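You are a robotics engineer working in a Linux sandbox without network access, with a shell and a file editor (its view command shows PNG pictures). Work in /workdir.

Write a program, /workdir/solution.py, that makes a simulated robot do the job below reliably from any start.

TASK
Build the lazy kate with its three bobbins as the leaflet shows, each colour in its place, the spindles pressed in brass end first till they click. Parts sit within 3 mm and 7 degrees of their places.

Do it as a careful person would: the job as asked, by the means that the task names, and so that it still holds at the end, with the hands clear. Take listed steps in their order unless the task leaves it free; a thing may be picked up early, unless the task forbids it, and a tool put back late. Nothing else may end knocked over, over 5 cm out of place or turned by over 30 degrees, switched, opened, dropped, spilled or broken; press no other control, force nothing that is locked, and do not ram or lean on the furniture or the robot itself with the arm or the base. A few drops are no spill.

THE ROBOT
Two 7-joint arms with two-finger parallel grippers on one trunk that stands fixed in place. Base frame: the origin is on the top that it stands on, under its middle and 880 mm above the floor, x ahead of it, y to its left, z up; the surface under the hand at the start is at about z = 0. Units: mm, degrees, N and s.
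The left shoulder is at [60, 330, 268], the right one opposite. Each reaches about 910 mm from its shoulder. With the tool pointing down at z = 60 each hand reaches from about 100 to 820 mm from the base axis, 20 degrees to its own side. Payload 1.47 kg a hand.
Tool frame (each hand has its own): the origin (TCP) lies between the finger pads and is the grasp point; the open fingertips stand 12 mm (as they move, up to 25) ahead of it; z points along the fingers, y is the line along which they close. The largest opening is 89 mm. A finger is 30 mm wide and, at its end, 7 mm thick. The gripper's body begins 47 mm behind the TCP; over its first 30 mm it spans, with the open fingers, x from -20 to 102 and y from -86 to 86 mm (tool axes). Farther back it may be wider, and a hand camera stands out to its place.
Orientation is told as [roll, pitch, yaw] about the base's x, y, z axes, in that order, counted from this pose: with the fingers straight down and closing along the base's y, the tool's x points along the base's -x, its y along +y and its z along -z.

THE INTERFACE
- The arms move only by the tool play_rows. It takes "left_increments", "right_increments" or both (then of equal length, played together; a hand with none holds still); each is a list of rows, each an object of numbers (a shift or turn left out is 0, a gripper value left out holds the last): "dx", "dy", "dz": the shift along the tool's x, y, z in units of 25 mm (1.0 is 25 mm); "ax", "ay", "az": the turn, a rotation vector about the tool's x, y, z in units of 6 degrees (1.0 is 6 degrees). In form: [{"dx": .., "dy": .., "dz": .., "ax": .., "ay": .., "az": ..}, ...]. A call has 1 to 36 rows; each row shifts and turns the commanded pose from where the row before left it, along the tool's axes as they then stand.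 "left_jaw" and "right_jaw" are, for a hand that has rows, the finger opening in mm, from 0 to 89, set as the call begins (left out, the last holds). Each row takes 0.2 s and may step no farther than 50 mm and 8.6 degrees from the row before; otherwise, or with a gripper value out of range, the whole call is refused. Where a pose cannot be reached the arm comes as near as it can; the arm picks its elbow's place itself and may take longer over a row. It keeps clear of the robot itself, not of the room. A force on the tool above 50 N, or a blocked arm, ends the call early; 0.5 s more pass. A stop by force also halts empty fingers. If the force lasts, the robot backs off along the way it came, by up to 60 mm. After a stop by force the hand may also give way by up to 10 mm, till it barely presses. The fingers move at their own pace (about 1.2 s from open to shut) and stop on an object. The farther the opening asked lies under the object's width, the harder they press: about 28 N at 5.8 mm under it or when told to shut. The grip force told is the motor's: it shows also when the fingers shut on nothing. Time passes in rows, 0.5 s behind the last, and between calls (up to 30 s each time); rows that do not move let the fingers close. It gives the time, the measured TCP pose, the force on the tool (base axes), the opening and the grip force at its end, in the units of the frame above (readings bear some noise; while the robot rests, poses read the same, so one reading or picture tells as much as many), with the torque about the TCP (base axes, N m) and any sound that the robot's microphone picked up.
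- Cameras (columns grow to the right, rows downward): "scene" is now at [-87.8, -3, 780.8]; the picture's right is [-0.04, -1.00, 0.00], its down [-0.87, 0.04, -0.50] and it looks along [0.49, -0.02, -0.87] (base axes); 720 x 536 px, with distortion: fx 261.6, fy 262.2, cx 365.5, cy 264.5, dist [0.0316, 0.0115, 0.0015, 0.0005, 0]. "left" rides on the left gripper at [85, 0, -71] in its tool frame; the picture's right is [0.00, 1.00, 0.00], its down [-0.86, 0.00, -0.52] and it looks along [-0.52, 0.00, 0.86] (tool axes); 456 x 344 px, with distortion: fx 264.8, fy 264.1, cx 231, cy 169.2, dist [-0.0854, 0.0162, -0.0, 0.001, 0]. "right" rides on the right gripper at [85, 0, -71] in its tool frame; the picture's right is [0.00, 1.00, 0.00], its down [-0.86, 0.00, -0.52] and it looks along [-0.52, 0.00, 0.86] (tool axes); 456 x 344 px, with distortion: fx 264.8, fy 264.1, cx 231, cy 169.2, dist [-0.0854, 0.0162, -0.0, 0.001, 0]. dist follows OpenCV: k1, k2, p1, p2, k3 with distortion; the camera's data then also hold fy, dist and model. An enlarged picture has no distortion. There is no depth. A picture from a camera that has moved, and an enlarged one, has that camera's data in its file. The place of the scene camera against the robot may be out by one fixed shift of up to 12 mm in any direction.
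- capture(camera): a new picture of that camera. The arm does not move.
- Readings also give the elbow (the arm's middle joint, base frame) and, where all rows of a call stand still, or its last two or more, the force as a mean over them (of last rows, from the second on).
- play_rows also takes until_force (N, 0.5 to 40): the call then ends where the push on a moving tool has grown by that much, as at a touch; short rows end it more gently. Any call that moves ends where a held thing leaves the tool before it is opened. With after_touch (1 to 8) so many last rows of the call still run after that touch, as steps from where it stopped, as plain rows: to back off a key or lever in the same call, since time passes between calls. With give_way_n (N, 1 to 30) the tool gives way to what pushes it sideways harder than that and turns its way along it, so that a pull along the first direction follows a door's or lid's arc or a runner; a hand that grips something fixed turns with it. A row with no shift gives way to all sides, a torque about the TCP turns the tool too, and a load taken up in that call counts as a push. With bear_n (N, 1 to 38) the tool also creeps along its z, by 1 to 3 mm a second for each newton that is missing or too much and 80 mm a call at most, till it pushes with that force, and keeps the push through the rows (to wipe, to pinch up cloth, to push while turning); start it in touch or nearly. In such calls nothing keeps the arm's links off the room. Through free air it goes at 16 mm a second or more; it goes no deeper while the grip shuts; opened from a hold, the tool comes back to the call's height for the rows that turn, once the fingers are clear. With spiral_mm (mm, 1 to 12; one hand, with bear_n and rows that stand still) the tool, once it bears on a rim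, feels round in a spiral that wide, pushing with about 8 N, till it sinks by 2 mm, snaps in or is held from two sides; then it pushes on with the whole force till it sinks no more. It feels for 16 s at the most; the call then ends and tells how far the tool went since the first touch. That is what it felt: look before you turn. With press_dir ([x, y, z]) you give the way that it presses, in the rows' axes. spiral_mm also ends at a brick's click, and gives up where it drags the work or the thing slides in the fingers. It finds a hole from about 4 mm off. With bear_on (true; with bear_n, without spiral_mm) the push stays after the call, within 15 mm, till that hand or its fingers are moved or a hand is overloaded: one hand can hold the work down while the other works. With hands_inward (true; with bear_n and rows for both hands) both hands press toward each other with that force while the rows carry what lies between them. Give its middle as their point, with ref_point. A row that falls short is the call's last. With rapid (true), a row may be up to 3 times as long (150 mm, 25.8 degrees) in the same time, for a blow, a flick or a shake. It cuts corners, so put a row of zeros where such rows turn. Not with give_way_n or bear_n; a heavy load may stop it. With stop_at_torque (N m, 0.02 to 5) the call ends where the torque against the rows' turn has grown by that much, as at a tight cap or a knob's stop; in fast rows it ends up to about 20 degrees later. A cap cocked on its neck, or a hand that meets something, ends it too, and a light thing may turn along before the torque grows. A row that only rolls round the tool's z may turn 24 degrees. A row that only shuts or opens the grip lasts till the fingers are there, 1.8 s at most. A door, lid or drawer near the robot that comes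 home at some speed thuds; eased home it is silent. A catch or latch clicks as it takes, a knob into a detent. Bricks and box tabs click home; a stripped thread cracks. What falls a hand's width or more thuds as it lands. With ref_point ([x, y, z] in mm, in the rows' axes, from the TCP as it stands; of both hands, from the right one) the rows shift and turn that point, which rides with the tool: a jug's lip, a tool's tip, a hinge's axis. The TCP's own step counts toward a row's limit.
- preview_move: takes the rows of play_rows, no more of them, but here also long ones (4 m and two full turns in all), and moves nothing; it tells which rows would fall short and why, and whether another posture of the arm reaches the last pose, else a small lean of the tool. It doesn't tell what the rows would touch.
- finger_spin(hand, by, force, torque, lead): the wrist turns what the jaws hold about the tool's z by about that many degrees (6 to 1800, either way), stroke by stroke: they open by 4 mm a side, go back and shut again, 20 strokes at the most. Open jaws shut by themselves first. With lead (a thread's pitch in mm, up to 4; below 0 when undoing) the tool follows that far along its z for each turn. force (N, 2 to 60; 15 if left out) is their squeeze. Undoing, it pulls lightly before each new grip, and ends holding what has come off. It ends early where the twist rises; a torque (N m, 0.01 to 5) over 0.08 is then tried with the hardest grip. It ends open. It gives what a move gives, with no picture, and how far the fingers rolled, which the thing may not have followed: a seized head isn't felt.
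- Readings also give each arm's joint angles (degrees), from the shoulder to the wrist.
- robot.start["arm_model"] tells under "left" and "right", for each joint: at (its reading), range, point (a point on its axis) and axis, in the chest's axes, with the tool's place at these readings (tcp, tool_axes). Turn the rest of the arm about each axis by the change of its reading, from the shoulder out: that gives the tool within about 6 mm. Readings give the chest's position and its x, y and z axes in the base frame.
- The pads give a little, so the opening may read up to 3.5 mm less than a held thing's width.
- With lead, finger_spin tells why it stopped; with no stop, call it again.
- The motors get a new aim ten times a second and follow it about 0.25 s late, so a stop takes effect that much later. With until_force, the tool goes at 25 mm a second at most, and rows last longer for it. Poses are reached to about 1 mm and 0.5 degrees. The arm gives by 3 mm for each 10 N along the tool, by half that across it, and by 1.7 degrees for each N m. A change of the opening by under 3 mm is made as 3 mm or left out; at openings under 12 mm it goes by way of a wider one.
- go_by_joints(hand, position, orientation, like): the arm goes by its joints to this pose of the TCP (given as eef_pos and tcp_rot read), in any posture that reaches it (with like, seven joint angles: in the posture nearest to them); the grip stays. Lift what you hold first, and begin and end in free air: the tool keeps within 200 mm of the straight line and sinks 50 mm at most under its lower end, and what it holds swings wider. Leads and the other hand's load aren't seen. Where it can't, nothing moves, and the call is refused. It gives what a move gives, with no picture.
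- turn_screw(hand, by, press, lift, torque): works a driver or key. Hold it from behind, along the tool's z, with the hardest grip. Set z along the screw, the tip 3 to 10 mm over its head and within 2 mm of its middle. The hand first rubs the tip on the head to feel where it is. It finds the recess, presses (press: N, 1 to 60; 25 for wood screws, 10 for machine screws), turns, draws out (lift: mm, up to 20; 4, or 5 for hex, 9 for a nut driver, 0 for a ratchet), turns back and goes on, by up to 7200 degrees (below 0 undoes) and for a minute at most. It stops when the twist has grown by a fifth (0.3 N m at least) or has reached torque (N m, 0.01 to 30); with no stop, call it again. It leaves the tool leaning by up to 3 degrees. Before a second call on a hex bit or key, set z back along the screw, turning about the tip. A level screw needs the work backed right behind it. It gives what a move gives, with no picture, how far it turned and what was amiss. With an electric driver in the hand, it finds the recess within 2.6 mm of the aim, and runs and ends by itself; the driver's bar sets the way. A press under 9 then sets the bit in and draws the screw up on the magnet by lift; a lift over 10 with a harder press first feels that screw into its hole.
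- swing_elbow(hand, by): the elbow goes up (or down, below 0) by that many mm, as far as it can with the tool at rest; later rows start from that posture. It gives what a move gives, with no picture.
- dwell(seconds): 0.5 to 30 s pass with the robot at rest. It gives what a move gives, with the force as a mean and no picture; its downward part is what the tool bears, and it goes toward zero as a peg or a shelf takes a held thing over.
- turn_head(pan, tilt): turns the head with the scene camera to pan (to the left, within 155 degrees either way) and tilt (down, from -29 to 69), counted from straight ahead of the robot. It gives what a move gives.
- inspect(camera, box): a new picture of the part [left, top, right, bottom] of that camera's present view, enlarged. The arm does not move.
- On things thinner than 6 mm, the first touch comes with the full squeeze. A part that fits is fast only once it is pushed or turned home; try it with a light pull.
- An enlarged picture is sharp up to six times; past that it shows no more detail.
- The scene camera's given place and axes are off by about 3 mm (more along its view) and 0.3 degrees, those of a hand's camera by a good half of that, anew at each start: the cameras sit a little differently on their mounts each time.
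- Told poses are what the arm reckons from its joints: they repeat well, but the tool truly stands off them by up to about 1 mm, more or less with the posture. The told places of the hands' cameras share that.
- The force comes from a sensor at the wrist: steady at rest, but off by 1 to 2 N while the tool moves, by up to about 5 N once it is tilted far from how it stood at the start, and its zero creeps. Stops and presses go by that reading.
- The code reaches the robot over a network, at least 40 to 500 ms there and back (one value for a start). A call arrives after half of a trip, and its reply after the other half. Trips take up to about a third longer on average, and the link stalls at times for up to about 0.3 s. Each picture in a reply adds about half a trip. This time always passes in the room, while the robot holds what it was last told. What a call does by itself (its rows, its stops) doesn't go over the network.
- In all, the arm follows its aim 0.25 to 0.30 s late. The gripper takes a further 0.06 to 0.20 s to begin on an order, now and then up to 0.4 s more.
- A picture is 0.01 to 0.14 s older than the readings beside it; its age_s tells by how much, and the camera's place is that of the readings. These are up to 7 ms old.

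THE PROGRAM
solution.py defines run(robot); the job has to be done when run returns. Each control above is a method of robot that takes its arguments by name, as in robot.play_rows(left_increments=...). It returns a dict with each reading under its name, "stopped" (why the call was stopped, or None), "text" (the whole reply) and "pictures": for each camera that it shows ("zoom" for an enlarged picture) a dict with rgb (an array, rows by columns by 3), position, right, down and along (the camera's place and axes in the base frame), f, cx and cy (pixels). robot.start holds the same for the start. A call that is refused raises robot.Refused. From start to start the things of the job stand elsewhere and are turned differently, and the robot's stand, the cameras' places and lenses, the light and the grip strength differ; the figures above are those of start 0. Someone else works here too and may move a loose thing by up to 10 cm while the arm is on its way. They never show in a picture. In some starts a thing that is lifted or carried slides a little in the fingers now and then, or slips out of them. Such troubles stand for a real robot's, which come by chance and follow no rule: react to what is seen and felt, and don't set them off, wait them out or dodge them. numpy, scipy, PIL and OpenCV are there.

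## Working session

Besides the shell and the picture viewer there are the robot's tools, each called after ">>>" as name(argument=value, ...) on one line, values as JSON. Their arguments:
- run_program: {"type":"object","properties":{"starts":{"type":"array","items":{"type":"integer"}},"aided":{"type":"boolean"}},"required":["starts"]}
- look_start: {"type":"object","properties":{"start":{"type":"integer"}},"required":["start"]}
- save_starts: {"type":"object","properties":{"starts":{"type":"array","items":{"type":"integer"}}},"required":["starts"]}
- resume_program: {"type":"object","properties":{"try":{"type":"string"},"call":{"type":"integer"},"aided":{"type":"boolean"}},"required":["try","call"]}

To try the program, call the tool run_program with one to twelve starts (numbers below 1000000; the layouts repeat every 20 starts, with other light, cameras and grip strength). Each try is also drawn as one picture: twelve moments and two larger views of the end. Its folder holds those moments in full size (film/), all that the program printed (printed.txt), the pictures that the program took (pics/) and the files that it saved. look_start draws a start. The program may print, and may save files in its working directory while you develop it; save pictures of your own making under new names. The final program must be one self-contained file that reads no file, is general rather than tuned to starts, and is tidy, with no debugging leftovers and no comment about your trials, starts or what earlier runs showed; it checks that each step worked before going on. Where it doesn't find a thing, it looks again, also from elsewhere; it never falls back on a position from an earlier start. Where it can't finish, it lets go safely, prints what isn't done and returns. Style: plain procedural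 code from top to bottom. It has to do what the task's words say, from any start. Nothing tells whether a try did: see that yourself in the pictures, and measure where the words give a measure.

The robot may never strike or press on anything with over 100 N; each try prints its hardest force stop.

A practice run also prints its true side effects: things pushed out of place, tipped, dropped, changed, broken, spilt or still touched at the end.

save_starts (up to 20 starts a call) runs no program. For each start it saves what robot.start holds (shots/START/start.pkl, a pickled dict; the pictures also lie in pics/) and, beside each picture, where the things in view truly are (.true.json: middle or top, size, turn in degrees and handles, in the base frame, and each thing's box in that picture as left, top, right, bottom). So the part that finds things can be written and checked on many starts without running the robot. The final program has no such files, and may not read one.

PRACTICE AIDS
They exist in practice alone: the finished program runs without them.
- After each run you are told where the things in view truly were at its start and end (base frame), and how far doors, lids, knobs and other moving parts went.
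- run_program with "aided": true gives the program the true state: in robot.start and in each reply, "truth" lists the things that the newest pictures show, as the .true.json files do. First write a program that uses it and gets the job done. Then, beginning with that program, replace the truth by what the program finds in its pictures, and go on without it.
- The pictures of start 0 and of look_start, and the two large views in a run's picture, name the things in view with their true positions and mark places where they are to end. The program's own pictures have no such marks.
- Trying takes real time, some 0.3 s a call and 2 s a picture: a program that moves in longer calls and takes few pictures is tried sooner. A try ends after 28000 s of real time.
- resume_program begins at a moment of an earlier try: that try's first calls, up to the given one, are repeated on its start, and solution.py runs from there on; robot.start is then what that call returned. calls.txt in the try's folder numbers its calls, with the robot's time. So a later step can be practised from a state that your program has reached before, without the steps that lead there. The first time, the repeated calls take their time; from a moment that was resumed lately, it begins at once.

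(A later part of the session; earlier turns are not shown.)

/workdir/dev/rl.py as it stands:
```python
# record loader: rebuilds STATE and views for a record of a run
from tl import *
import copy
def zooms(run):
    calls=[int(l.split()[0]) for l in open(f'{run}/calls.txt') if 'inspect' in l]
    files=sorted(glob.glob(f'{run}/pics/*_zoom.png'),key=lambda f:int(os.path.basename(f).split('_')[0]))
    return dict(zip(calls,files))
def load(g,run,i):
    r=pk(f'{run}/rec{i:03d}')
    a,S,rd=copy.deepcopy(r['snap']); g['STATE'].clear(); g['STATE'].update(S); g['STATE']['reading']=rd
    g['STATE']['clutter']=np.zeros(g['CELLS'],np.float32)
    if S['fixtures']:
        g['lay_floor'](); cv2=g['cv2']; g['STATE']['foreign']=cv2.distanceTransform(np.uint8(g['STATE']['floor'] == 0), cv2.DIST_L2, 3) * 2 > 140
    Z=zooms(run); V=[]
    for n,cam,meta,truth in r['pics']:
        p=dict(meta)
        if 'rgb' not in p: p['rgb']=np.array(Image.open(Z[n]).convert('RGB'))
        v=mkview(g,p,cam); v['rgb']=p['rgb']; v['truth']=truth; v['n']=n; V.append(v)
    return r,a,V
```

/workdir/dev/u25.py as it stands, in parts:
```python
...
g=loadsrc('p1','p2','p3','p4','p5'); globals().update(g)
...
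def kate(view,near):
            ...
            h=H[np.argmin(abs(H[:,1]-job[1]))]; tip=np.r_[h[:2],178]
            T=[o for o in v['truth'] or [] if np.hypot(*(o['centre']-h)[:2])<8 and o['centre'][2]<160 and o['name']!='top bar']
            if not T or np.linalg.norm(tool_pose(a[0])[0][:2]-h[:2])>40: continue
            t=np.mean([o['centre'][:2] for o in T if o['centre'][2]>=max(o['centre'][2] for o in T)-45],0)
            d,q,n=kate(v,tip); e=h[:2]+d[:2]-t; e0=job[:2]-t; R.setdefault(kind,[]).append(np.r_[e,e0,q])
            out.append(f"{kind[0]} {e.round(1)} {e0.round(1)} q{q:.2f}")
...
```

>>> run_program(starts=[220,222,223,227,228,229], aided=true)

```text
start 220: the program ran to its end; ended at 542 s after 378 calls; force stops 0; side effects: none; picture: runs/026_start220/film.png
truly, at the start (base frame, mm): felt brake pad middle [381.0, 72.0, 16.0], turned 70.0 degrees; bobbin pulley middle [279.0, 355.0, 20.0], turned -90.0 degrees; bobbin core middle [534.0, 115.0, 10.0], turned -85.0 degrees; bobbin end disc middle [340.0, -440.0, 18.0], turned -105.0 degrees; spindle knob middle [347.0, 130.0, 26.0], turned 70.0 degrees; felt brake pad middle [276.0, -256.0, 16.0], turned 98.0 degrees; bobbin pulley middle [363.0, 269.0, 20.0], turned 88.0 degrees; bobbin core middle [395.0, -47.0, 52.0], turned -101.0 degrees; bobbin end disc middle [355.0, -313.0, 18.0], turned -90.0 degrees; spindle knob middle [191.0, 121.0, 26.0], turned -124.0 degrees; felt brake pad middle [339.0, -96.0, 16.0], turned -80.0 degrees; bobbin pulley middle [268.0, 214.0, 20.0], turned -171.0 degrees; bobbin core middle [431.0, 370.0, 52.0], turned 31.0 degrees; bobbin end disc middle [355.0, -225.0, 18.0], turned -90.0 degrees; spindle knob middle [389.0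, 7.0, 26.0], turned -87.0 degrees; top bar middle [435.0, -15.0, 17.0], turned -90.0 degrees
truly, at the end (base frame, mm): felt brake pad middle [381.0, 72.0, 16.0], turned 70.0 degrees; bobbin pulley middle [279.0, 355.0, 20.0], turned -90.0 degrees; bobbin core middle [534.0, 115.0, 10.0], turned -85.0 degrees; bobbin end disc middle [340.0, -440.0, 18.0], turned -105.0 degrees; spindle knob middle [257.0, -133.0, 171.0], turned 149.0 degrees; felt brake pad middle [276.0, -256.0, 16.0], turned 98.0 degrees; bobbin pulley middle [363.0, 269.0, 20.0], turned 88.0 degrees; bobbin core middle [395.0, -47.0, 52.0], turned -101.0 degrees; bobbin end disc middle [355.0, -313.0, 18.0], turned -90.0 degrees; spindle knob middle [265.0, 51.0, 174.0], turned -141.0 degrees; felt brake pad middle [339.0, -96.0, 16.0], turned -80.0 degrees; bobbin pulley middle [268.0, 214.0, 20.0], turned -171.0 degrees; bobbin core middle [431.0, 370.0, 52.0], turned 31.0 degrees; bobbin end disc middle [355.0, -225.0, 18.0], turned -90.0 degrees; spindle knob middle [265.0, -34.0, 174.0], turned -90.0 degrees; top bar middle [265.0, -34.0, 155.0], turned -90.0 degrees
the knob isn't in its place
the knob isn't where it was
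the knob isn't where it was
the knob isn't where it was
the knob isn't where it was
the knob isn't where it was
the knob isn't where it was
the knob isn't where it was
the knob isn't where it was
Not built in: knob, post

start 222: the program ran to its end; ended at 310 s after 201 calls; force stops 0; side effects: none; picture: runs/026_start222/film.png
truly, at the start (base frame, mm): felt brake pad middle [210.0, 124.0, 16.0], turned -97.0 degrees; bobbin pulley middle [310.0, 246.0, 20.0], turned -89.0 degrees; bobbin core middle [431.0, 338.0, 52.0], turned 171.0 degrees; bobbin end disc middle [371.0, -419.0, 18.0], turned -136.0 degrees; spindle knob middle [360.0, 390.0, 26.0], turned -140.0 degrees; felt brake pad middle [363.0, -76.0, 16.0], turned -88.0 degrees; bobbin pulley middle [298.0, 363.0, 20.0], turned -174.0 degrees; bobbin core middle [381.0, 268.0, 52.0], turned -75.0 degrees; bobbin end disc middle [384.0, -295.0, 18.0], turned -93.0 degrees; spindle knob middle [420.0, 122.0, 26.0], turned 74.0 degrees; felt brake pad middle [337.0, -208.0, 16.0], turned 50.0 degrees; bobbin pulley middle [334.0, 149.0, 20.0], turned 162.0 degrees; bobbin core middle [234.0, 173.0, 52.0], turned -46.0 degrees; bobbin end disc middle [282.0, -347.0, 18.0], turned -96.0 degrees; spindle knob middle [199.0, -237.0, 26.0], turned 56.0 degrees; top bar middle [435.0, -15.0, 17.0], turned -90.0 degrees
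truly, at the end (base frame, mm): felt brake pad middle [210.0, 124.0, 16.0], turned -97.0 degrees; bobbin pulley middle [310.0, 246.0, 20.0], turned -89.0 degrees; bobbin core middle [431.0, 338.0, 52.0], turned 171.0 degrees; bobbin end disc middle [371.0, -419.0, 18.0], turned -136.0 degrees; spindle knob middle [265.0, -118.0, 174.0], turned -99.0 degrees; felt brake pad middle [363.0, -76.0, 16.0], turned -88.0 degrees; bobbin pulley middle [298.0, 363.0, 20.0], turned -174.0 degrees; bobbin core middle [381.0, 268.0, 52.0], turned -75.0 degrees; bobbin end disc middle [384.0, -295.0, 18.0], turned -93.0 degrees; spindle knob middle [265.0, 52.0, 174.0], turned 80.0 degrees; felt brake pad middle [337.0, -208.0, 16.0], turned 50.0 degrees; bobbin pulley middle [334.0, 149.0, 20.0], turned 162.0 degrees; bobbin core middle [234.0, 173.0, 52.0], turned -46.0 degrees; bobbin end disc middle [282.0, -347.0, 18.0], turned -96.0 degrees; spindle knob middle [265.0, -33.0, 174.0], turned -14.0 degrees; top bar middle [266.0, -33.0, 155.0], turned -90.0 degrees
The lazy kate is built.

start 223: the program ran to its end; ended at 616 s after 404 calls; force stops 0; side effects: none; picture: runs/026_start223/film.png
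truly, at the start (base frame, mm): felt brake pad middle [272.0, 329.0, 16.0], turned 105.0 degrees; bobbin pulley middle [271.0, 232.0, 20.0], turned -155.0 degrees; bobbin core middle [222.0, 105.0, 52.0], turned 154.0 degrees; bobbin end disc middle [350.0, -554.0, 6.0], turned 106.0 degrees; spindle knob middle [375.0, 45.0, 26.0], turned -58.0 degrees; felt brake pad middle [375.0, -13.0, 16.0], turned 51.0 degrees; bobbin pulley middle [364.0, 347.0, 20.0], turned 0.0 degrees; bobbin core middle [527.0, 24.0, 10.0], turned 85.0 degrees; bobbin end disc middle [399.0, -446.0, 18.0], turned 1.0 degrees; spindle knob middle [350.0, -271.0, 26.0], turned -77.0 degrees; felt brake pad middle [344.0, -129.0, 16.0], turned 13.0 degrees; bobbin pulley middle [365.0, 188.0, 20.0], turned -138.0 degrees; bobbin core middle [433.0, 71.0, 52.0], turned -163.0 degrees; bobbin end disc middle [215.0, -288.0, 18.0], turned 144.0 degrees; spindle knob middle [292.0, -327.0, 26.0], turned 69.0 degrees; top bar middle [435.0, -65.0, 17.0], turned -90.0 degrees
truly, at the end (base frame, mm): felt brake pad middle [272.0, 329.0, 16.0], turned 105.0 degrees; bobbin pulley middle [271.0, 232.0, 20.0], turned -155.0 degrees; bobbin core middle [222.0, 105.0, 52.0], turned 153.0 degrees; bobbin end disc middle [350.0, -554.0, 6.0], turned 106.0 degrees; spindle knob middle [265.0, 1.0, 174.0], turned -26.0 degrees; felt brake pad middle [375.0, -13.0, 16.0], turned 51.0 degrees; bobbin pulley middle [364.0, 347.0, 20.0], turned 0.0 degrees; bobbin core middle [527.0, 24.0, 10.0], turned 85.0 degrees; bobbin end disc middle [399.0, -446.0, 18.0], turned 1.0 degrees; spindle knob middle [265.0, -84.0, 174.0], turned -85.0 degrees; felt brake pad middle [344.0, -129.0, 16.0], turned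 13.0 degrees; bobbin pulley middle [365.0, 188.0, 20.0], turned -138.0 degrees; bobbin core middle [433.0, 71.0, 52.0], turned -163.0 degrees; bobbin end disc middle [215.0, -288.0, 18.0], turned 144.0 degrees; spindle knob middle [265.0, -169.0, 174.0], turned -60.0 degrees; top bar middle [265.0, -84.0, 155.0], turned -90.0 degrees
the fingers didn't get the bar
the knob isn't in its place
the knob has to be laid down for a better grip
the knob isn't in its place
the knob doesn't go in
The lazy kate is built.

start 227: the program ran to its end; ended at 345 s after 200 calls; force stops 0; side effects: none; picture: runs/026_start227/film.png
truly, at the start (base frame, mm): felt brake pad middle [295.0, 218.0, 16.0], turned -163.0 degrees; bobbin pulley middle [335.0, 125.0, 20.0], turned -2.0 degrees; bobbin core middle [390.0, 132.0, 52.0], turned 35.0 degrees; bobbin end disc middle [333.0, -567.0, 18.0], turned -25.0 degrees; spindle knob middle [417.0, 238.0, 26.0], turned -69.0 degrees; felt brake pad middle [350.0, -40.0, 16.0], turned -162.0 degrees; bobbin pulley middle [355.0, 231.0, 20.0], turned -90.0 degrees; bobbin core middle [194.0, 23.0, 52.0], turned -95.0 degrees; bobbin end disc middle [424.0, -533.0, 18.0], turned 127.0 degrees; spindle knob middle [347.0, -235.0, 26.0], turned 135.0 degrees; felt brake pad middle [478.0, 64.0, 11.0], turned -150.0 degrees; bobbin pulley middle [375.0, 314.0, 17.0], turned -132.0 degrees; bobbin core middle [336.0, 10.0, 52.0], turned -70.0 degrees; bobbin end disc middle [371.0, -340.0, 18.0], turned 89.0 degrees; spindle knob middle [341.0, -129.0, 26.0], turned -76.0 degrees; top bar middle [435.0, -115.0, 17.0], turned -90.0 degrees
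truly, at the end (base frame, mm): felt brake pad middle [295.0, 218.0, 16.0], turned -163.0 degrees; bobbin pulley middle [335.0, 125.0, 20.0], turned -2.0 degrees; bobbin core middle [390.0, 132.0, 52.0], turned 35.0 degrees; bobbin end disc middle [333.0, -567.0, 18.0], turned -25.0 degrees; spindle knob middle [267.0, -219.0, 174.0], turned -51.0 degrees; felt brake pad middle [350.0, -40.0, 16.0], turned -162.0 degrees; bobbin pulley middle [355.0, 231.0, 20.0], turned -90.0 degrees; bobbin core middle [194.0, 23.0, 52.0], turned -95.0 degrees; bobbin end disc middle [424.0, -533.0, 18.0], turned 127.0 degrees; spindle knob middle [266.0, -134.0, 174.0], turned -160.0 degrees; felt brake pad middle [478.0, 64.0, 11.0], turned -150.0 degrees; bobbin pulley middle [375.0, 314.0, 17.0], turned -132.0 degrees; bobbin core middle [336.0, 10.0, 52.0], turned -70.0 degrees; bobbin end disc middle [371.0, -340.0, 18.0], turned 89.0 degrees; spindle knob middle [265.0, -49.0, 174.0], turned 13.0 degrees; top bar middle [266.0, -134.0, 155.0], turned -90.0 degrees
The lazy kate is built.

start 228: the program ran to its end; ended at 290 s after 210 calls; force stops 0; side effects: none; picture: runs/026_start228/film.png
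truly, at the start (base frame, mm): felt brake pad middle [233.0, 131.0, 16.0], turned 9.0 degrees; bobbin pulley middle [269.0, 215.0, 20.0], turned -110.0 degrees; bobbin core middle [383.0, -58.0, 52.0], turned 127.0 degrees; bobbin end disc middle [337.0, -450.0, 18.0], turned 78.0 degrees; spindle knob middle [386.0, 220.0, 26.0], turned -28.0 degrees; felt brake pad middle [368.0, 83.0, 16.0], turned -15.0 degrees; bobbin pulley middle [343.0, 299.0, 20.0], turned 94.0 degrees; bobbin core middle [444.0, 281.0, 52.0], turned -142.0 degrees; bobbin end disc middle [288.0, -288.0, 18.0], turned -80.0 degrees; spindle knob middle [453.0, -155.0, 26.0], turned 9.0 degrees; felt brake pad middle [398.0, -279.0, 16.0], turned -95.0 degrees; bobbin pulley middle [355.0, 155.0, 20.0], turned -90.0 degrees; bobbin core middle [283.0, 340.0, 52.0], turned 67.0 degrees; bobbin end disc middle [376.0, -170.0, 18.0], turned 169.0 degrees; spindle knob middle [383.0, -364.0, 26.0], turned 11.0 degrees; top bar middle [435.0, -15.0, 17.0], turned -90.0 degrees
truly, at the end (base frame, mm): felt brake pad middle [233.0, 131.0, 16.0], turned 9.0 degrees; bobbin pulley middle [269.0, 215.0, 20.0], turned -110.0 degrees; bobbin core middle [383.0, -58.0, 52.0], turned 127.0 degrees; bobbin end disc middle [337.0, -450.0, 18.0], turned 78.0 degrees; spindle knob middle [265.0, 52.0, 174.0], turned -21.0 degrees; felt brake pad middle [368.0, 83.0, 16.0], turned -15.0 degrees; bobbin pulley middle [343.0, 299.0, 20.0], turned 94.0 degrees; bobbin core middle [444.0, 281.0, 52.0], turned -142.0 degrees; bobbin end disc middle [288.0, -288.0, 18.0], turned -80.0 degrees; spindle knob middle [265.0, -34.0, 174.0], turned 36.0 degrees; felt brake pad middle [398.0, -279.0, 16.0], turned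 -95.0 degrees; bobbin pulley middle [355.0, 155.0, 20.0], turned -90.0 degrees; bobbin core middle [283.0, 340.0, 52.0], turned 67.0 degrees; bobbin end disc middle [376.0, -170.0, 18.0], turned 169.0 degrees; spindle knob middle [266.0, -119.0, 174.0], turned -40.0 degrees; top bar middle [266.0, -33.0, 155.0], turned -90.0 degrees
The lazy kate is built.

start 229: the program ran to its end; ended at 466 s after 258 calls; force stops 0; side effects: none; picture: runs/026_start229/film.png
truly, at the start (base frame, mm): felt brake pad middle [429.0, 273.0, 16.0], turned -151.0 degrees; bobbin pulley middle [352.0, 360.0, 20.0], turned 84.0 degrees; bobbin core middle [427.0, 334.0, 52.0], turned 81.0 degrees; bobbin end disc middle [288.0, -329.0, 18.0], turned -44.0 degrees; spindle knob middle [234.0, 220.0, 26.0], turned 154.0 degrees; felt brake pad middle [365.0, 100.0, 16.0], turned -90.0 degrees; bobbin pulley middle [395.0, 512.0, 18.0], turned -84.0 degrees; bobbin core middle [412.0, 389.0, 52.0], turned -65.0 degrees; bobbin end disc middle [276.0, -245.0, 18.0], turned 91.0 degrees; spindle knob middle [286.0, -162.0, 26.0], turned 57.0 degrees; felt brake pad middle [347.0, -10.0, 16.0], turned -45.0 degrees; bobbin pulley middle [308.0, 275.0, 20.0], turned 103.0 degrees; bobbin core middle [292.0, 339.0, 52.0], turned -35.0 degrees; bobbin end disc middle [182.0, -137.0, 18.0], turned -30.0 degrees; spindle knob middle [356.0, -138.0, 26.0], turned -120.0 degrees; top bar middle [425.0, 117.0, 17.0], turned 85.0 degrees
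truly, at the end (base frame, mm): felt brake pad middle [386.0, 277.0, 16.0], turned 155.0 degrees; bobbin pulley middle [352.0, 360.0, 20.0], turned 84.0 degrees; bobbin core middle [427.0, 334.0, 52.0], turned 81.0 degrees; bobbin end disc middle [288.0, -329.0, 18.0], turned -44.0 degrees; spindle knob middle [234.0, 220.0, 26.0], turned 154.0 degrees; felt brake pad middle [364.0, 217.0, 16.0], turned 152.0 degrees; bobbin pulley middle [395.0, 512.0, 18.0], turned -84.0 degrees; bobbin core middle [412.0, 389.0, 52.0], turned -65.0 degrees; bobbin end disc middle [276.0, -245.0, 18.0], turned 91.0 degrees; spindle knob middle [286.0, -162.0, 26.0], turned 57.0 degrees; felt brake pad middle [347.0, -10.0, 16.0], turned -45.0 degrees; bobbin pulley middle [308.0, 275.0, 20.0], turned 103.0 degrees; bobbin core middle [292.0, 339.0, 52.0], turned -35.0 degrees; bobbin end disc middle [182.0, -137.0, 18.0], turned -30.0 degrees; spindle knob middle [356.0, -138.0, 26.0], turned -120.0 degrees; top bar middle [425.0, 117.0, 17.0], turned 85.0 degrees
no hand finds room at the bar and reaches it
a pad was in the way and is laid aside
a pad was in the way and is laid aside
a pad was in the way and is laid aside
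a pad was in the way and is laid aside
a pad was in the way and is laid aside
a pad was in the way and is laid aside
a pad was in the way and is laid aside
a pad was in the way and is laid aside
Not built in: bar, knob, knob, knob, post
```

```bash
cd /workdir; ls runs | tail -7; for r in 220 222 223 227 228; do echo "-- $r"; awk '/=== JOB knob/{f=1} /=== JOB post/{f=0} f' runs/026_start$r/log.txt | grep -E "^(!!|=== JOB|check_grip|seen_height|inject|straighten|push_down|survey)" | cut -c1-150 | sed 's/ (0\.[0-9]s)//; s/ grip .*//; s/ tilt 0.0 q=0.00//' | head -42; done
```

```text
025_start214
026_start220
026_start222
026_start223
026_start227
026_start228
026_start229
-- 220
=== JOB knob None [265.7  50.3 173.5] t=218.4 wall=465
check_grip[32] #183: knob  [266.3  50.4 204.3] tilt 0.2 q=0.37 | err [0.3 0.4 0.3] true tilt 0
inject 1 [ 0.8 -3.1  0. ]
check_grip[33] #187: knob  [268.   45.7 191.4] tilt 0.2 q=0.39 | err [ 1.   0.7 -0.6] true tilt 1
check_grip[34] #189: knob  [267.7  46.2 203.7] tilt 0.2 q=0.36 | err [ 0.7  0.2 -0.3] true tilt 1
check_grip[35] #193: knob  [266.2  50.3 188.5] tilt 0.2 q=0.38 | err [ 1.2  0.3 -0.5] true tilt 2
check_grip[36] #195: knob  [266.1  50.3 203.9] tilt 0.2 q=0.39 | err [ 1.1  0.3 -0.1] true tilt 2
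check_grip[37] #199: knob  [267.5  49.6 190. ] tilt 0.1 q=0.40 | err [0.5 0.6 0. ] true tilt 2
check_grip[38] #201: knob  [268.   49.6 203.5] tilt 0.2 q=0.41 | err [ 1.   0.6 -0.5] true tilt 2
check_grip[39] #204: knob  [265.9  51.8 173.4] tilt 0.3 q=0.40 | err [ 0.9  0.8 -0.6] true tilt 2
seen_height[40] #207: 1.2727692447110428 knob  [265.7  50.3 173.5] | err [ 0.7 -0.7 -0.5] true tilt 0
=== JOB knob None [265.7 -34.7 173.5] t=264.6 wall=576
check_grip[42] #218: knob  [266.  -33.7 201.3] tilt 0.4 q=0.45 | err [1.  0.3 0.3] true tilt 0
inject 2 [ 1.8 -2.7  0. ]
check_grip[43] #227: knob  [265.3 -42.  186.2] tilt 3.1 q=0.21 | err [ 1.3 -0.  -0.8] true tilt 33
seen_height[44] #230: None knob  [265.7 -34.7 173.5] | err [  3.7   8.3 -10.5] true tilt 46
straighten[45] #231: None
push_down[45] #237: True
=== JOB knob None [ 265.7 -119.7  173.5] t=314.3 wall=693
check_grip[46] #250: knob  [ 265.6 -119.5  203.2] tilt 0.1 q=0.55 | err [0.6 0.5 0.2] true tilt 0
inject 3 [-1.5 -2.8  0. ]
check_grip[47] #257: knob  [ 259.9 -131.2  177.9] tilt 19.0 q=0.38 | err [ 0.9 -0.2 -2.1] true tilt 68
seen_height[48] #260: None knob  [ 265.7 -119.7  173.5] | err [ 8.7 14.3  2.5] true tilt 90
straighten[49] #261: None
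push_down[49] #265: None
seen_height[49] #268: None knob  [ 265.7 -119.7  173.5] | err [ 8.7 13.3  2.5] true tilt 90
straighten[50] #269: None
push_down[50] #274: None
seen_height[50] #277: None knob  [ 265.7 -119.7  173.5] | err [ 8.7 13.3  2.5] true tilt 90
!! the knob isn't in its place
survey[51] #280 (1.2s): base [245.8 -34.8  25. ] missing [] odd core teal [533.  112.3  10.9] tilt 90.0 q=0.48 | err [-1.  -2.7  0.9] true tilt 90; kn
!! the knob isn't where it was
survey[53] #289: base [245.8 -34.8  25. ] missing [] odd core teal [533.  112.3  10.9] tilt 90.0 q=0.48 | err [-1.  -2.7  0.9] true tilt 90; kn
!! the knob isn't where it was
survey[55] #298 (1.0s): base [245.8 -34.8  25. ] missing [('knob', None)] odd core teal [533.  112.3  10.9] tilt 90.0 q=0.48 | err [-1.  -2.7  0.9] tr
!! the knob isn't where it was
survey[57] #317 (1.2s): base [245.8 -34.8  25. ] missing [] odd core teal [533.  112.3  10.9] tilt 90.0 q=0.48 | err [-1.  -2.7  0.9] true tilt 90; kn
!! the knob isn't where it was
survey[59] #328: base [245.8 -34.8  25. ] missing [] odd core teal [533.  112.3  10.9] tilt 90.0 q=0.48 | err [-1.  -2.7  0.9] true tilt 90; kn
!! the knob isn't where it was
survey[61] #337 (1.2s): base [245.8 -34.8  25. ] missing [('knob', None)] odd core teal [533.  112.3  10.9] tilt 90.0 q=0.48 | err [-1.  -2.7  0.9] tr
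!! the knob isn't where it was
-- 222
=== JOB knob None [264.8  51.1 173.5] t=181.1 wall=401
check_grip[19] #128: knob  [264.4  51.1 204.3] tilt 0.2 q=0.36 | err [-0.6  1.1  0.3] true tilt 0
inject 1 [3.  1.1 0. ]
check_grip[20] #132: knob  [267.4  51.9 190.6] tilt 3.5 q=0.36 | err [ 0.4  1.9 -0.4] true tilt 5
check_grip[21] #134: knob  [267.7  51.9 203.2] tilt 3.5 q=0.37 | err [-0.3  1.9 -0.8] true tilt 5
check_grip[22] #138: knob  [265.2  50.6 189.6] tilt 4.1 q=0.35 | err [ 0.2  1.6 -0.4] true tilt 6
check_grip[23] #140: knob  [265.2  51.1 203.6] tilt 4.1 q=0.39 | err [ 0.2  2.1 -0.4] true tilt 6
check_grip[24] #144: knob  [267.1  51.1 190.4] tilt 0.2 q=0.41 | err [ 0.1  2.1 -0.6] true tilt 4
check_grip[25] #146: knob  [267.6  50.8 204.2] tilt 0.3 q=0.42 | err [ 0.6  1.8 -0.8] true tilt 4
check_grip[26] #149: knob  [264.9  53.7 179.1] tilt 0.2 q=0.42 | err [-0.1  1.7 -0.9] true tilt 4
seen_height[27] #152: 2.5266838693633815 knob  [264.8  51.1 173.5] | err [-0.2 -0.9 -0.5] true tilt 0
=== JOB knob None [265.1 -33.9 173.5] t=231.1 wall=509
check_grip[29] #166: knob  [265.1 -34.7 204.1] tilt 0.1 q=0.39 | err [0.1 0.3 1.1] true tilt 0
inject 2 [-2.4  2.1  0. ]
check_grip[30] #173: knob  [264.8 -32.  175.4] tilt 2.8 q=0.43 | err [-0.2  1.   1.4] true tilt 3
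seen_height[31] #176: 1.943059693946708 knob  [265.1 -33.9 173.5] | err [-0.9 -0.9 -0.5] true tilt 0
=== JOB knob None [ 265.3 -118.9  173.5] t=268.3 wall=585
check_grip[33] #189: knob  [ 264.6 -119.4  202. ] tilt 0.0 q=0.37 | err [-0.4  1.6  0. ] true tilt 0
inject 3 [-2.2  2.3  0. ]
check_grip[34] #194: knob  [ 265.2 -117.3  173.8] tilt 0.1 q=0.39 | err [ 0.2  1.7 -0.2] true tilt 0
seen_height[35] #197: 2.1732277093597645 knob  [ 265.3 -118.9  173.5] | err [ 0.3 -0.9 -0.5] true tilt 0
!! The lazy kate is built.
-- 223
=== JOB knob None [265.2   0.1 173.5] t=211.4 wall=430
check_grip[22] #146: knob  [264.8  -0.4 204. ] tilt 0.2 q=0.35 | err [-0.2 -0.4  0. ] true tilt 0
inject 1 [-0.9 -3.1  0. ]
check_grip[23] #151: knob  [265.   -0.2 173.6] tilt 0.4 q=0.44 | err [-0.  -0.2 -0.4] true tilt 0
seen_height[24] #154: 1.6810984521179932 knob  [265.2   0.1 173.5] | err [ 0.2 -0.9 -0.5] true tilt 0
=== JOB knob None [264.9 -84.9 173.5] t=239.8 wall=484
check_grip[26] #165: knob  [264.5 -85.2 203.5] tilt 0.2 q=0.43 | err [-0.5 -0.2  0.5] true tilt 0
inject 2 [-3.1  0.9  0. ]
check_grip[27] #171: knob  [263.7 -82.4 182.4] tilt 10.6 q=0.42 | err [-0.3  0.6  0.4] true tilt 10
seen_height[28] #174: 1.4216469120155466 knob  [264.9 -84.9 173.5] | err [-0.1 -0.9 -0.5] true tilt 0
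=== JOB knob None [ 264.7 -169.9  173.5] t=271.4 wall=542
check_grip[30] #186: knob  [ 264.7 -169.4  204.4] tilt 0.0 q=0.43 | err [-0.3 -0.4  0.4] true tilt 0
inject 3 [0.8 3.1 0. ]
check_grip[31] #192: knob  [ 267.9 -162.7  190.9] tilt 12.6 q=0.36 | err [-0.1 -0.7 -0.1] true tilt 14
seen_height[32] #195: None knob  [ 264.7 -169.9  173.5] | err [ -0.3 -85.9  -0.5] true tilt 0
straighten[33] #196: None
push_down[33] #202: None
seen_height[33] #205: None knob  [ 264.7 -169.9  173.5] | err [ -0.3 -85.9  -0.5] true tilt 0
straighten[34] #206: None
push_down[34] #211: None
seen_height[34] #214: None knob  [ 264.7 -169.9  173.5] | err [ -0.3 -85.9  -0.5] true tilt 0
!! the knob isn't in its place
survey[35] #217 (1.1s): base [244.9 -84.9  25. ] missing [] odd core orange [525.8  23.9  10.9] tilt 90.0 q=0.67 | err [-1.2 -0.1  0.9] true tilt 90
!! the knob has to be laid down for a better grip
survey[37] #236: base [244.9 -84.9  25. ] missing [] odd core orange [525.8  23.9  10.9] tilt 90.0 q=0.67 | err [-1.2 -0.1  0.9] true tilt 90; 
check_grip[40] #252: knob  [ 263.9 -167.8  199.4] tilt 14.6 q=0.31 | err [-1.1  5.2 -3.6] true tilt 57
check_grip[41] #256: knob  [ 266.4 -171.4  181.3] tilt 0.9 q=0.32 | err [-0.6  5.6 -6.7] true tilt 69
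check_grip[42] #258: knob  [ 266.3 -171.2  203.7] tilt 0.9 q=0.34 | err [-0.7  4.8 -6.3] true tilt 69
check_grip[43] #262: knob  [ 265.3 -170.   180.7] tilt 0.6 q=0.27 | err [-3.7  5.  -7.3] true tilt 69
check_grip[44] #264: knob  [ 265.2 -170.3  204.2] tilt 0.5 q=0.22 | err [-3.8  4.7 -6.8] true tilt 69
check_grip[45] #268: knob  [ 268.  -170.   179.7] tilt 0.8 q=0.24 | err [-3.   5.  -7.3] true tilt 69
seen_height[46] #272: None knob  [ 264.7 -169.9  173.5] | err [ -0.3 -85.9  -0.5] true tilt 0
straighten[47] #273: None
push_down[47] #278: None
seen_height[47] #281: None knob  [ 264.7 -169.9  173.5] | err [ -0.3 -85.9  -0.5] true tilt 0
straighten[48] #282: None
push_down[48] #287: None
seen_height[48] #290: None knob  [ 264.7 -169.9  173.5] | err [ -0.3 -85.9  -0.5] true tilt 0
!! the knob isn't in its place
survey[49] #293: base [244.9 -84.9  25. ] missing [('knob', None)] odd core orange [525.8  23.9  10.9] tilt 90.0 q=0.67 | err [-1.2 -0.1  0.9] 
check_grip[51] #311: knob  [ 264.8 -169.8  203.5] tilt 0.2 q=0.26 | err [-0.2  0.2  0.5] true tilt 1
check_grip[52] #315: knob  [ 265.1 -169.8  184. ] tilt 0.4 q=0.27 | err [-0.9  0.2  1. ] true tilt 1
-- 227
=== JOB knob None [265.1 -50.4 173.5] t=226.6 wall=416
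check_grip[21] #145: knob  [265.3 -50.4 203.4] tilt 0.1 q=0.32 | err [ 0.3 -1.4 -0.6] true tilt 0
inject 1 [-2.7 -1.7  0. ]
check_grip[22] #150: knob  [264.5 -50.3 173.4] tilt 0.6 q=0.34 | err [ 0.5 -1.3 -0.6] true tilt 1
seen_height[23] #153: 0.5795363710880963 knob  [265.1 -50.4 173.5] | err [ 1.1 -1.4 -0.5] true tilt 0
=== JOB knob None [ 265.3 -135.4  173.5] t=260.9 wall=470
check_grip[25] #165: knob  [ 264.3 -135.4  204.9] tilt 0.4 q=0.35 | err [ 0.3 -1.4 -0.1] true tilt 0
inject 2 [2.5 2.1 0. ]
check_grip[26] #174: knob  [ 266.3 -131.9  184.4] tilt 16.8 q=0.11 | err [ 0.3 -0.9 -0.6] true tilt 17
seen_height[27] #177: 0.9416741744378214 knob  [ 265.3 -135.4  173.5] | err [-0.7 -1.4 -0.5] true tilt 0
=== JOB knob None [ 265.4 -220.4  173.5] t=302.1 wall=571
check_grip[29] #190: knob  [ 265.7 -220.7  203.5] tilt 0.0 q=0.41 | err [ 0.7  0.3 -0.5] true tilt 0
inject 3 [2.1 2.4 0. ]
check_grip[30] #193: knob  [ 267.3 -218.8  173.5] tilt 0.1 q=0.49 | err [ 0.3  0.2 -0.5] true tilt 0
seen_height[31] #196: 1.6452143723515462 knob  [ 265.4 -220.4  173.5] | err [-1.6 -1.4 -0.5] true tilt 0
!! The lazy kate is built.
-- 228
=== JOB knob None [264.9  50.1 173.5] t=179.4 wall=397
check_grip[21] #141: knob  [264.6  50.3 203.6] tilt 0.1 q=0.44 | err [-0.4  0.3 -0.4] true tilt 0
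inject 1 [2.1 2.4 0. ]
check_grip[22] #145: knob  [266.6  52.1 189.3] tilt 0.2 q=0.44 | err [ 0.6  1.1 -0.7] true tilt 0
check_grip[23] #147: knob  [267.   52.2 203.9] tilt 0.2 q=0.45 | err [-0.   1.2 -0.1] true tilt 0
check_grip[24] #151: knob  [265.4  50.1 189. ] tilt 0.3 q=0.45 | err [ 0.4  1.1 -0. ] true tilt 4
check_grip[25] #153: knob  [265.5  50.3 204. ] tilt 0.3 q=0.46 | err [ 0.5  1.3 -0. ] true tilt 4
check_grip[26] #157: knob  [267.6  49.7 189.8] tilt 2.6 q=0.47 | err [ 0.6  0.7 -1.2] true tilt 6
check_grip[27] #159: knob  [267.4  50.3 203.4] tilt 2.6 q=0.43 | err [ 0.4  1.3 -0.6] true tilt 6
check_grip[28] #162: knob  [265.4  51.9 174.6] tilt 0.0 q=0.62 | err [ 0.4  0.9 -1.4] true tilt 3
seen_height[29] #165: 2.0697390650176715 knob  [264.9  50.1 173.5] | err [-0.1 -0.9 -0.5] true tilt 0
=== JOB knob None [264.8 -34.9 173.5] t=223.7 wall=480
check_grip[31] #178: knob  [265.3 -34.6 203.3] tilt 0.1 q=0.35 | err [-0.7 -0.6  0.3] true tilt 1
inject 2 [-2.5  2.   0. ]
check_grip[32] #185: knob  [263.9 -30.5 184.1] tilt 0.5 q=0.18 | err [-0.1  0.5  0.1] true tilt 15
seen_height[33] #188: 1.2022014570499664 knob  [264.8 -34.9 173.5] | err [-0.2 -0.9 -0.5] true tilt 0
=== JOB knob None [ 264.6 -120.   173.5] t=258.6 wall=549
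check_grip[35] #199: knob  [ 264.2 -119.8  203.1] tilt 0.1 q=0.42 | err [-0.8 -0.8  0.1] true tilt 0
inject 3 [ 3.2 -0.1  0. ]
check_grip[36] #203: knob  [ 267.8 -118.8  190.6] tilt 0.4 q=0.42 | err [-0.2 -0.8  0.6] true tilt 0
seen_height[37] #206: 1.0002172156910376 knob  [ 264.6 -120.   173.5] | err [-1.4 -1.  -0.5] true tilt 0
!! The lazy kate is built.
```

```bash
cd /workdir/dev; python3 - <<'E'
s=open('u25.py').read()
s=s.replace("""d,q,n=kate(v,tip); e=h[:2]+d[:2]-t; e0=job[:2]-t;""","""g['look']=lambda *x:v; P=g['check_grip'](a[0]); C=[o for o in v['truth'] if o['name']==NM[kind] and np.linalg.norm(o['centre']-P[0])<15]
            if not C: continue
            k=(P[0]-C[0]['centre'])[:2]
            d,q,n=kate(v,tip); e=h[:2]+d[:2]-t-k; e0=job[:2]-t-k;""")
s=s.replace("R={}","R={}; NM=dict(knob='spindle knob',disc='bobbin end disc',core='bobbin core',pulley='bobbin pulley',bar='top bar')")
s=s.replace("""T=[o for o in v['truth'] or [] if np.hypot(*(o['centre']-h)[:2])<8 and o['centre'][2]<160 and o['name']!='top bar']
""","""T=[o for o in v['truth'] or [] if np.hypot(*(o['centre']-h)[:2])<8 and o['centre'][2]<160 and o['name']!='top bar']
            if not T and kind=='knob': T=[dict(centre=np.array(o['centre'])+(0,85*np.round((h[1]-o['centre'][1])/85),0)) for o in v['truth'] if o['name']=='top bar']
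""")
open('u25.py','w').write(s)
E
HID=2 python3 u25.py '02[046]*' disc core pulley > /tmp/o1 & HID=2 V=1 python3 u25.py '02[046]*' knob > /tmp/o2; wait; cat /tmp/o1 /tmp/o2; cd ..; awk '/=== JOB knob/{f=1} f' runs/026_start220/log.txt | grep -A22 "inject 1" | cut -c1-130 | sed 's/stopped in row/S/'
```

```text
pulley 48 fit [2.5 6.7 9.5] job [1.  1.6 2.3] q [0.15 0.22]
core 41 fit [0.7 1.1 7.5] job [0.8 1.4 7. ] q [0.24 0.35]
disc 48 fit [0.7 1.2 1.5] job [0.7 1.1 1.4] q [0.02 0.32]
140 k [-0.7 -0.2] [-0.1 -1.3] q0.44 | k [-0.3 -1.4] [-0.  -1.9] q0.24 | k [0.5 0. ] [ 0.6 -1.3] q0.28
147 k [-1.8  2.1] [-1.4  2. ] q0.27 | k [-1.3  1.3] [-0.9  1.7] q0.29 | k [-0.8 -1.1] [-0.6 -2. ] q0.37
150 k [-0.9 -0. ] [-1. -1.] q0.38 | k [-0.1 -0.2] [-0.7  0. ] q0.28 | k [-0.8  0.3] [-1.3  0.3] q0.48
155 k [0.4 0.2] [0.2 1.1] q0.46 | k [-0.7  0.7] [-0.7  0.4] q0.43 | k [3.7 1.7] [ 0.6 -0.2] q0.16
201 k [ 0.3 -0.2] [ 0.2 -0.8] q0.44 | k [-0.2  0.9] [0.4 0.3] q0.37 | k [-0.7  1. ] [-0.7  0.1] q0.39
204 k [0.9 1.9] [1.2 1.5] q0.52 | k [ 0.1 -0.1] [ 0.3 -0.1] q0.26 | k [ 0.2 -1.1] [-0.3 -1.3] q0.47
205 k [0.1 0. ] [0.6 0.3] q0.38 | k [-0.3  0.4] [-0.2  0.4] q0.35 | k [-0.6 -1.4] [ 0.1 -1.3] q0.31
206 k [-0.   0.3] [-0.5 -0.5] q0.45 | k [-0.9 -0.4] [-1.4 -1.6] q0.32 | k [-0.4  0.4] [-0.7 -1.3] q0.37
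211 k [-0.1  0.2] [ 0.1 -0.7] q0.44 | k [ 0.5 -0.1] [ 0.3 -0.5] q0.29 | k [0.7 0.2] [ 0.4 -0.3] q0.51
212 k [-0.8 -0.5] [-0.7 -1.1] q0.49 | k [-0.4 -0.9] [-0.1 -0.9] q0.33 | k [-0.5  0.8] [ 0.8 -1.2] q0.13
213 k [-0.7  0.2] [-1.  -0.5] q0.34 | k [-0.5 -1.3] [-0.5 -1.4] q0.36 | k [-0.5  1. ] [-0.7  0.1] q0.42
214 k [0.6 0.2] [ 0.1 -0.4] q0.52 | k [-8.9 41.3] [-6.9 40.3] q0.04
216 k [-0.3 -0.1] [-0.2 -0.6] q0.44 | k [ 0.1 -0.2] [ 0.5 -0.3] q0.25 | k [-0.5  0.6] [-0.1  0.7] q0.40
217 k [-1.   1.9] [-1.4  1.9] q0.31 | k [-0.1 -0.2] [-0.9  0.3] q0.33 | k [-0.3  0.3] [-0.5  1.6] q0.50
218 k [-0.  -0.2] [ 0.6 -0.5] q0.42 | k [ 0.2 -0.1] [ 0.4 -0.4] q0.32 | k [-0.3  0.5] [-0.2  0.2] q0.46
219 k [-0.1 -0.3] [-0.2 -0.4] q0.47 | k [-0.2  0.1] [ 0.1 -0.2] q0.31 | k [-0.2  0.8] [0.2 0. ] q0.45
220 k [0.5 0.7] [ 0.4 -0.1] q0.51 | k [-0.2  0.7] [-0.3 -0. ] q0.32 | k [0.6 0.3] [ 0.1 -0.2] q0.29
222 k [0.  0.1] [ 0.4 -1. ] q0.49 | k [-0.2 -0. ] [ 0.  -1.2] q0.28 | k [-0.3 -0.7] [-0.3 -2.5] q0.26
223 k [0.1 0.1] [ 0.4 -0.5] q0.44 | k [ 0.5 -0.2] [ 0.4 -0.7] q0.38 | k [ 0.1 -0.2] [-0.  -0.5] q0.55
227 k [-0.  1.] [-0.2  0. ] q0.26 | k [0.3 1.1] [0. 0.] q0.31 | k [-0.  -0.9] [-1.3 -1.7] q0.29
228 k [0.1 0.3] [ 0.3 -1.2] q0.49 | k [0.5 0.4] [ 0.5 -0.3] q0.44 | k [0.8 1.2] [ 0.4 -0.2] q0.56
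229 
knob 62 fit [ 0.7  1.5 42.2] job [ 0.8  2.1 40.9] q [0.04 0.37]
inject 1 [ 0.8 -3.1  0. ]
   #185 t=242.2 l n=1 p=[266.7  47.3 207.9] r=[0.2, 0.0, 60.1] F=[0.3, 0.1, -0.5] w=22.4 
   #186 t=243.6 l n=7 g p=[267.2  46.7 203.7] r=[0.2, 0.0, 60.1] F=[-0.3, 0.2, -0.2] w=22.4 S 4 (left hand): the forc
   #187 t=245.5 l n=7 g p=[267.7  45.7 203.3] r=[0.0, 0.1, 60.0] F=[-0.1, 0.7, 0.1] w=22.4 S 7 (left hand): the force
check_grip[33] #187 (0.2s): knob  [268.   45.7 191.4] tilt 0.2 q=0.39 | err [ 1.   0.7 -0.6] true tilt 1 grip [-0.2 -0.3 11.9] up 
   #189 t=246.9 l n=2 p=[267.5  45.8 215.6] r=[0.0, 0.1, 60.0] F=[0.0, 0.0, -0.6] w=22.4 
check_grip[34] #189 (0.2s): knob  [267.7  46.2 203.7] tilt 0.2 q=0.36 | err [ 0.7  0.2 -0.3] true tilt 1 grip [-0.5  0.1 11.8] up 
   #191 t=248.2 l n=1 p=[265.3  50.2 208.7] r=[0.0, 0.1, 60.0] F=[0.2, 0.0, -0.5] w=22.4 
   #192 t=249.5 l n=7 g p=[265.5  50.3 200.7] r=[0.1, 0.0, 60.0] F=[-0.5, 0.6, 0.4] w=22.4 S 4 (left hand): the force
   #193 t=251.3 l n=7 g p=[265.7  50.  200.8] r=[0.0, 0.1, 60.0] F=[0.2, 0.8, 0.5] w=22.4 S 6 (left hand): the force 
check_grip[35] #193 (0.2s): knob  [266.2  50.3 188.5] tilt 0.2 q=0.38 | err [ 1.2  0.3 -0.5] true tilt 2 grip [-0.6 -0.3 12.3] up 
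   #195 t=252.7 l n=2 p=[265.3  49.8 215.6] r=[0.0, 0.1, 60.0] F=[-0.2, -0.1, 0.0] w=22.4 
check_grip[36] #195 (0.2s): knob  [266.1  50.3 203.9] tilt 0.2 q=0.39 | err [ 1.1  0.3 -0.1] true tilt 2 grip [-0.8 -0.4 11.7] up 
   #197 t=253.9 l n=1 p=[267.   49.3 207.8] r=[0.0, 0.1, 60.0] F=[0.2, 0.1, -0.3] w=22.4 
   #198 t=255.3 l n=7 g p=[267.2  48.9 202.4] r=[0.0, 0.0, 60.0] F=[-0.1, 0.8, 0.4] w=22.4 S 4 (left hand): the force
   #199 t=257.1 l n=7 g p=[266.9  48.9 201.9] r=[0.1, 0.0, 60.0] F=[-1.5, 1.3, 1.0] w=22.4 S 6 (left hand): the force
check_grip[37] #199 (0.2s): knob  [267.5  49.6 190. ] tilt 0.1 q=0.40 | err [0.5 0.6 0. ] true tilt 2 grip [-0.9 -0.2 11.9] up [-0
   #201 t=258.5 l n=2 p=[267.   49.  215.5] r=[0.0, 0.1, 60.0] F=[0.1, 0.4, -0.2] w=22.4 
check_grip[38] #201 (0.2s): knob  [268.   49.6 203.5] tilt 0.2 q=0.41 | err [ 1.   0.6 -0.5] true tilt 2 grip [-1.1 -0.5 12. ] up 
   #203 t=259.7 l n=1 p=[265.1  52.2 208.4] r=[0.0, 0.1, 60.0] F=[0.4, 0.0, -0.5] w=22.4 
   #204 t=261.8 l n=7 g p=[265.2  51.1 185.3] r=[-0.1, 0.2, 60.0] F=[-0.6, -2.0, 1.9] w=22.4 
check_grip[39] #204 (0.2s): knob  [265.9  51.8 173.4] tilt 0.3 q=0.40 | err [ 0.9  0.8 -0.6] true tilt 2 grip [-1.  -0.3 11.9] up 
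   #206 t=263.2 l n=1 p=[265.5  52.4 184.5] r=[-0.1, 0.2, 60.0] F=[0.0, 0.7, 1.4] w=34.5 
```

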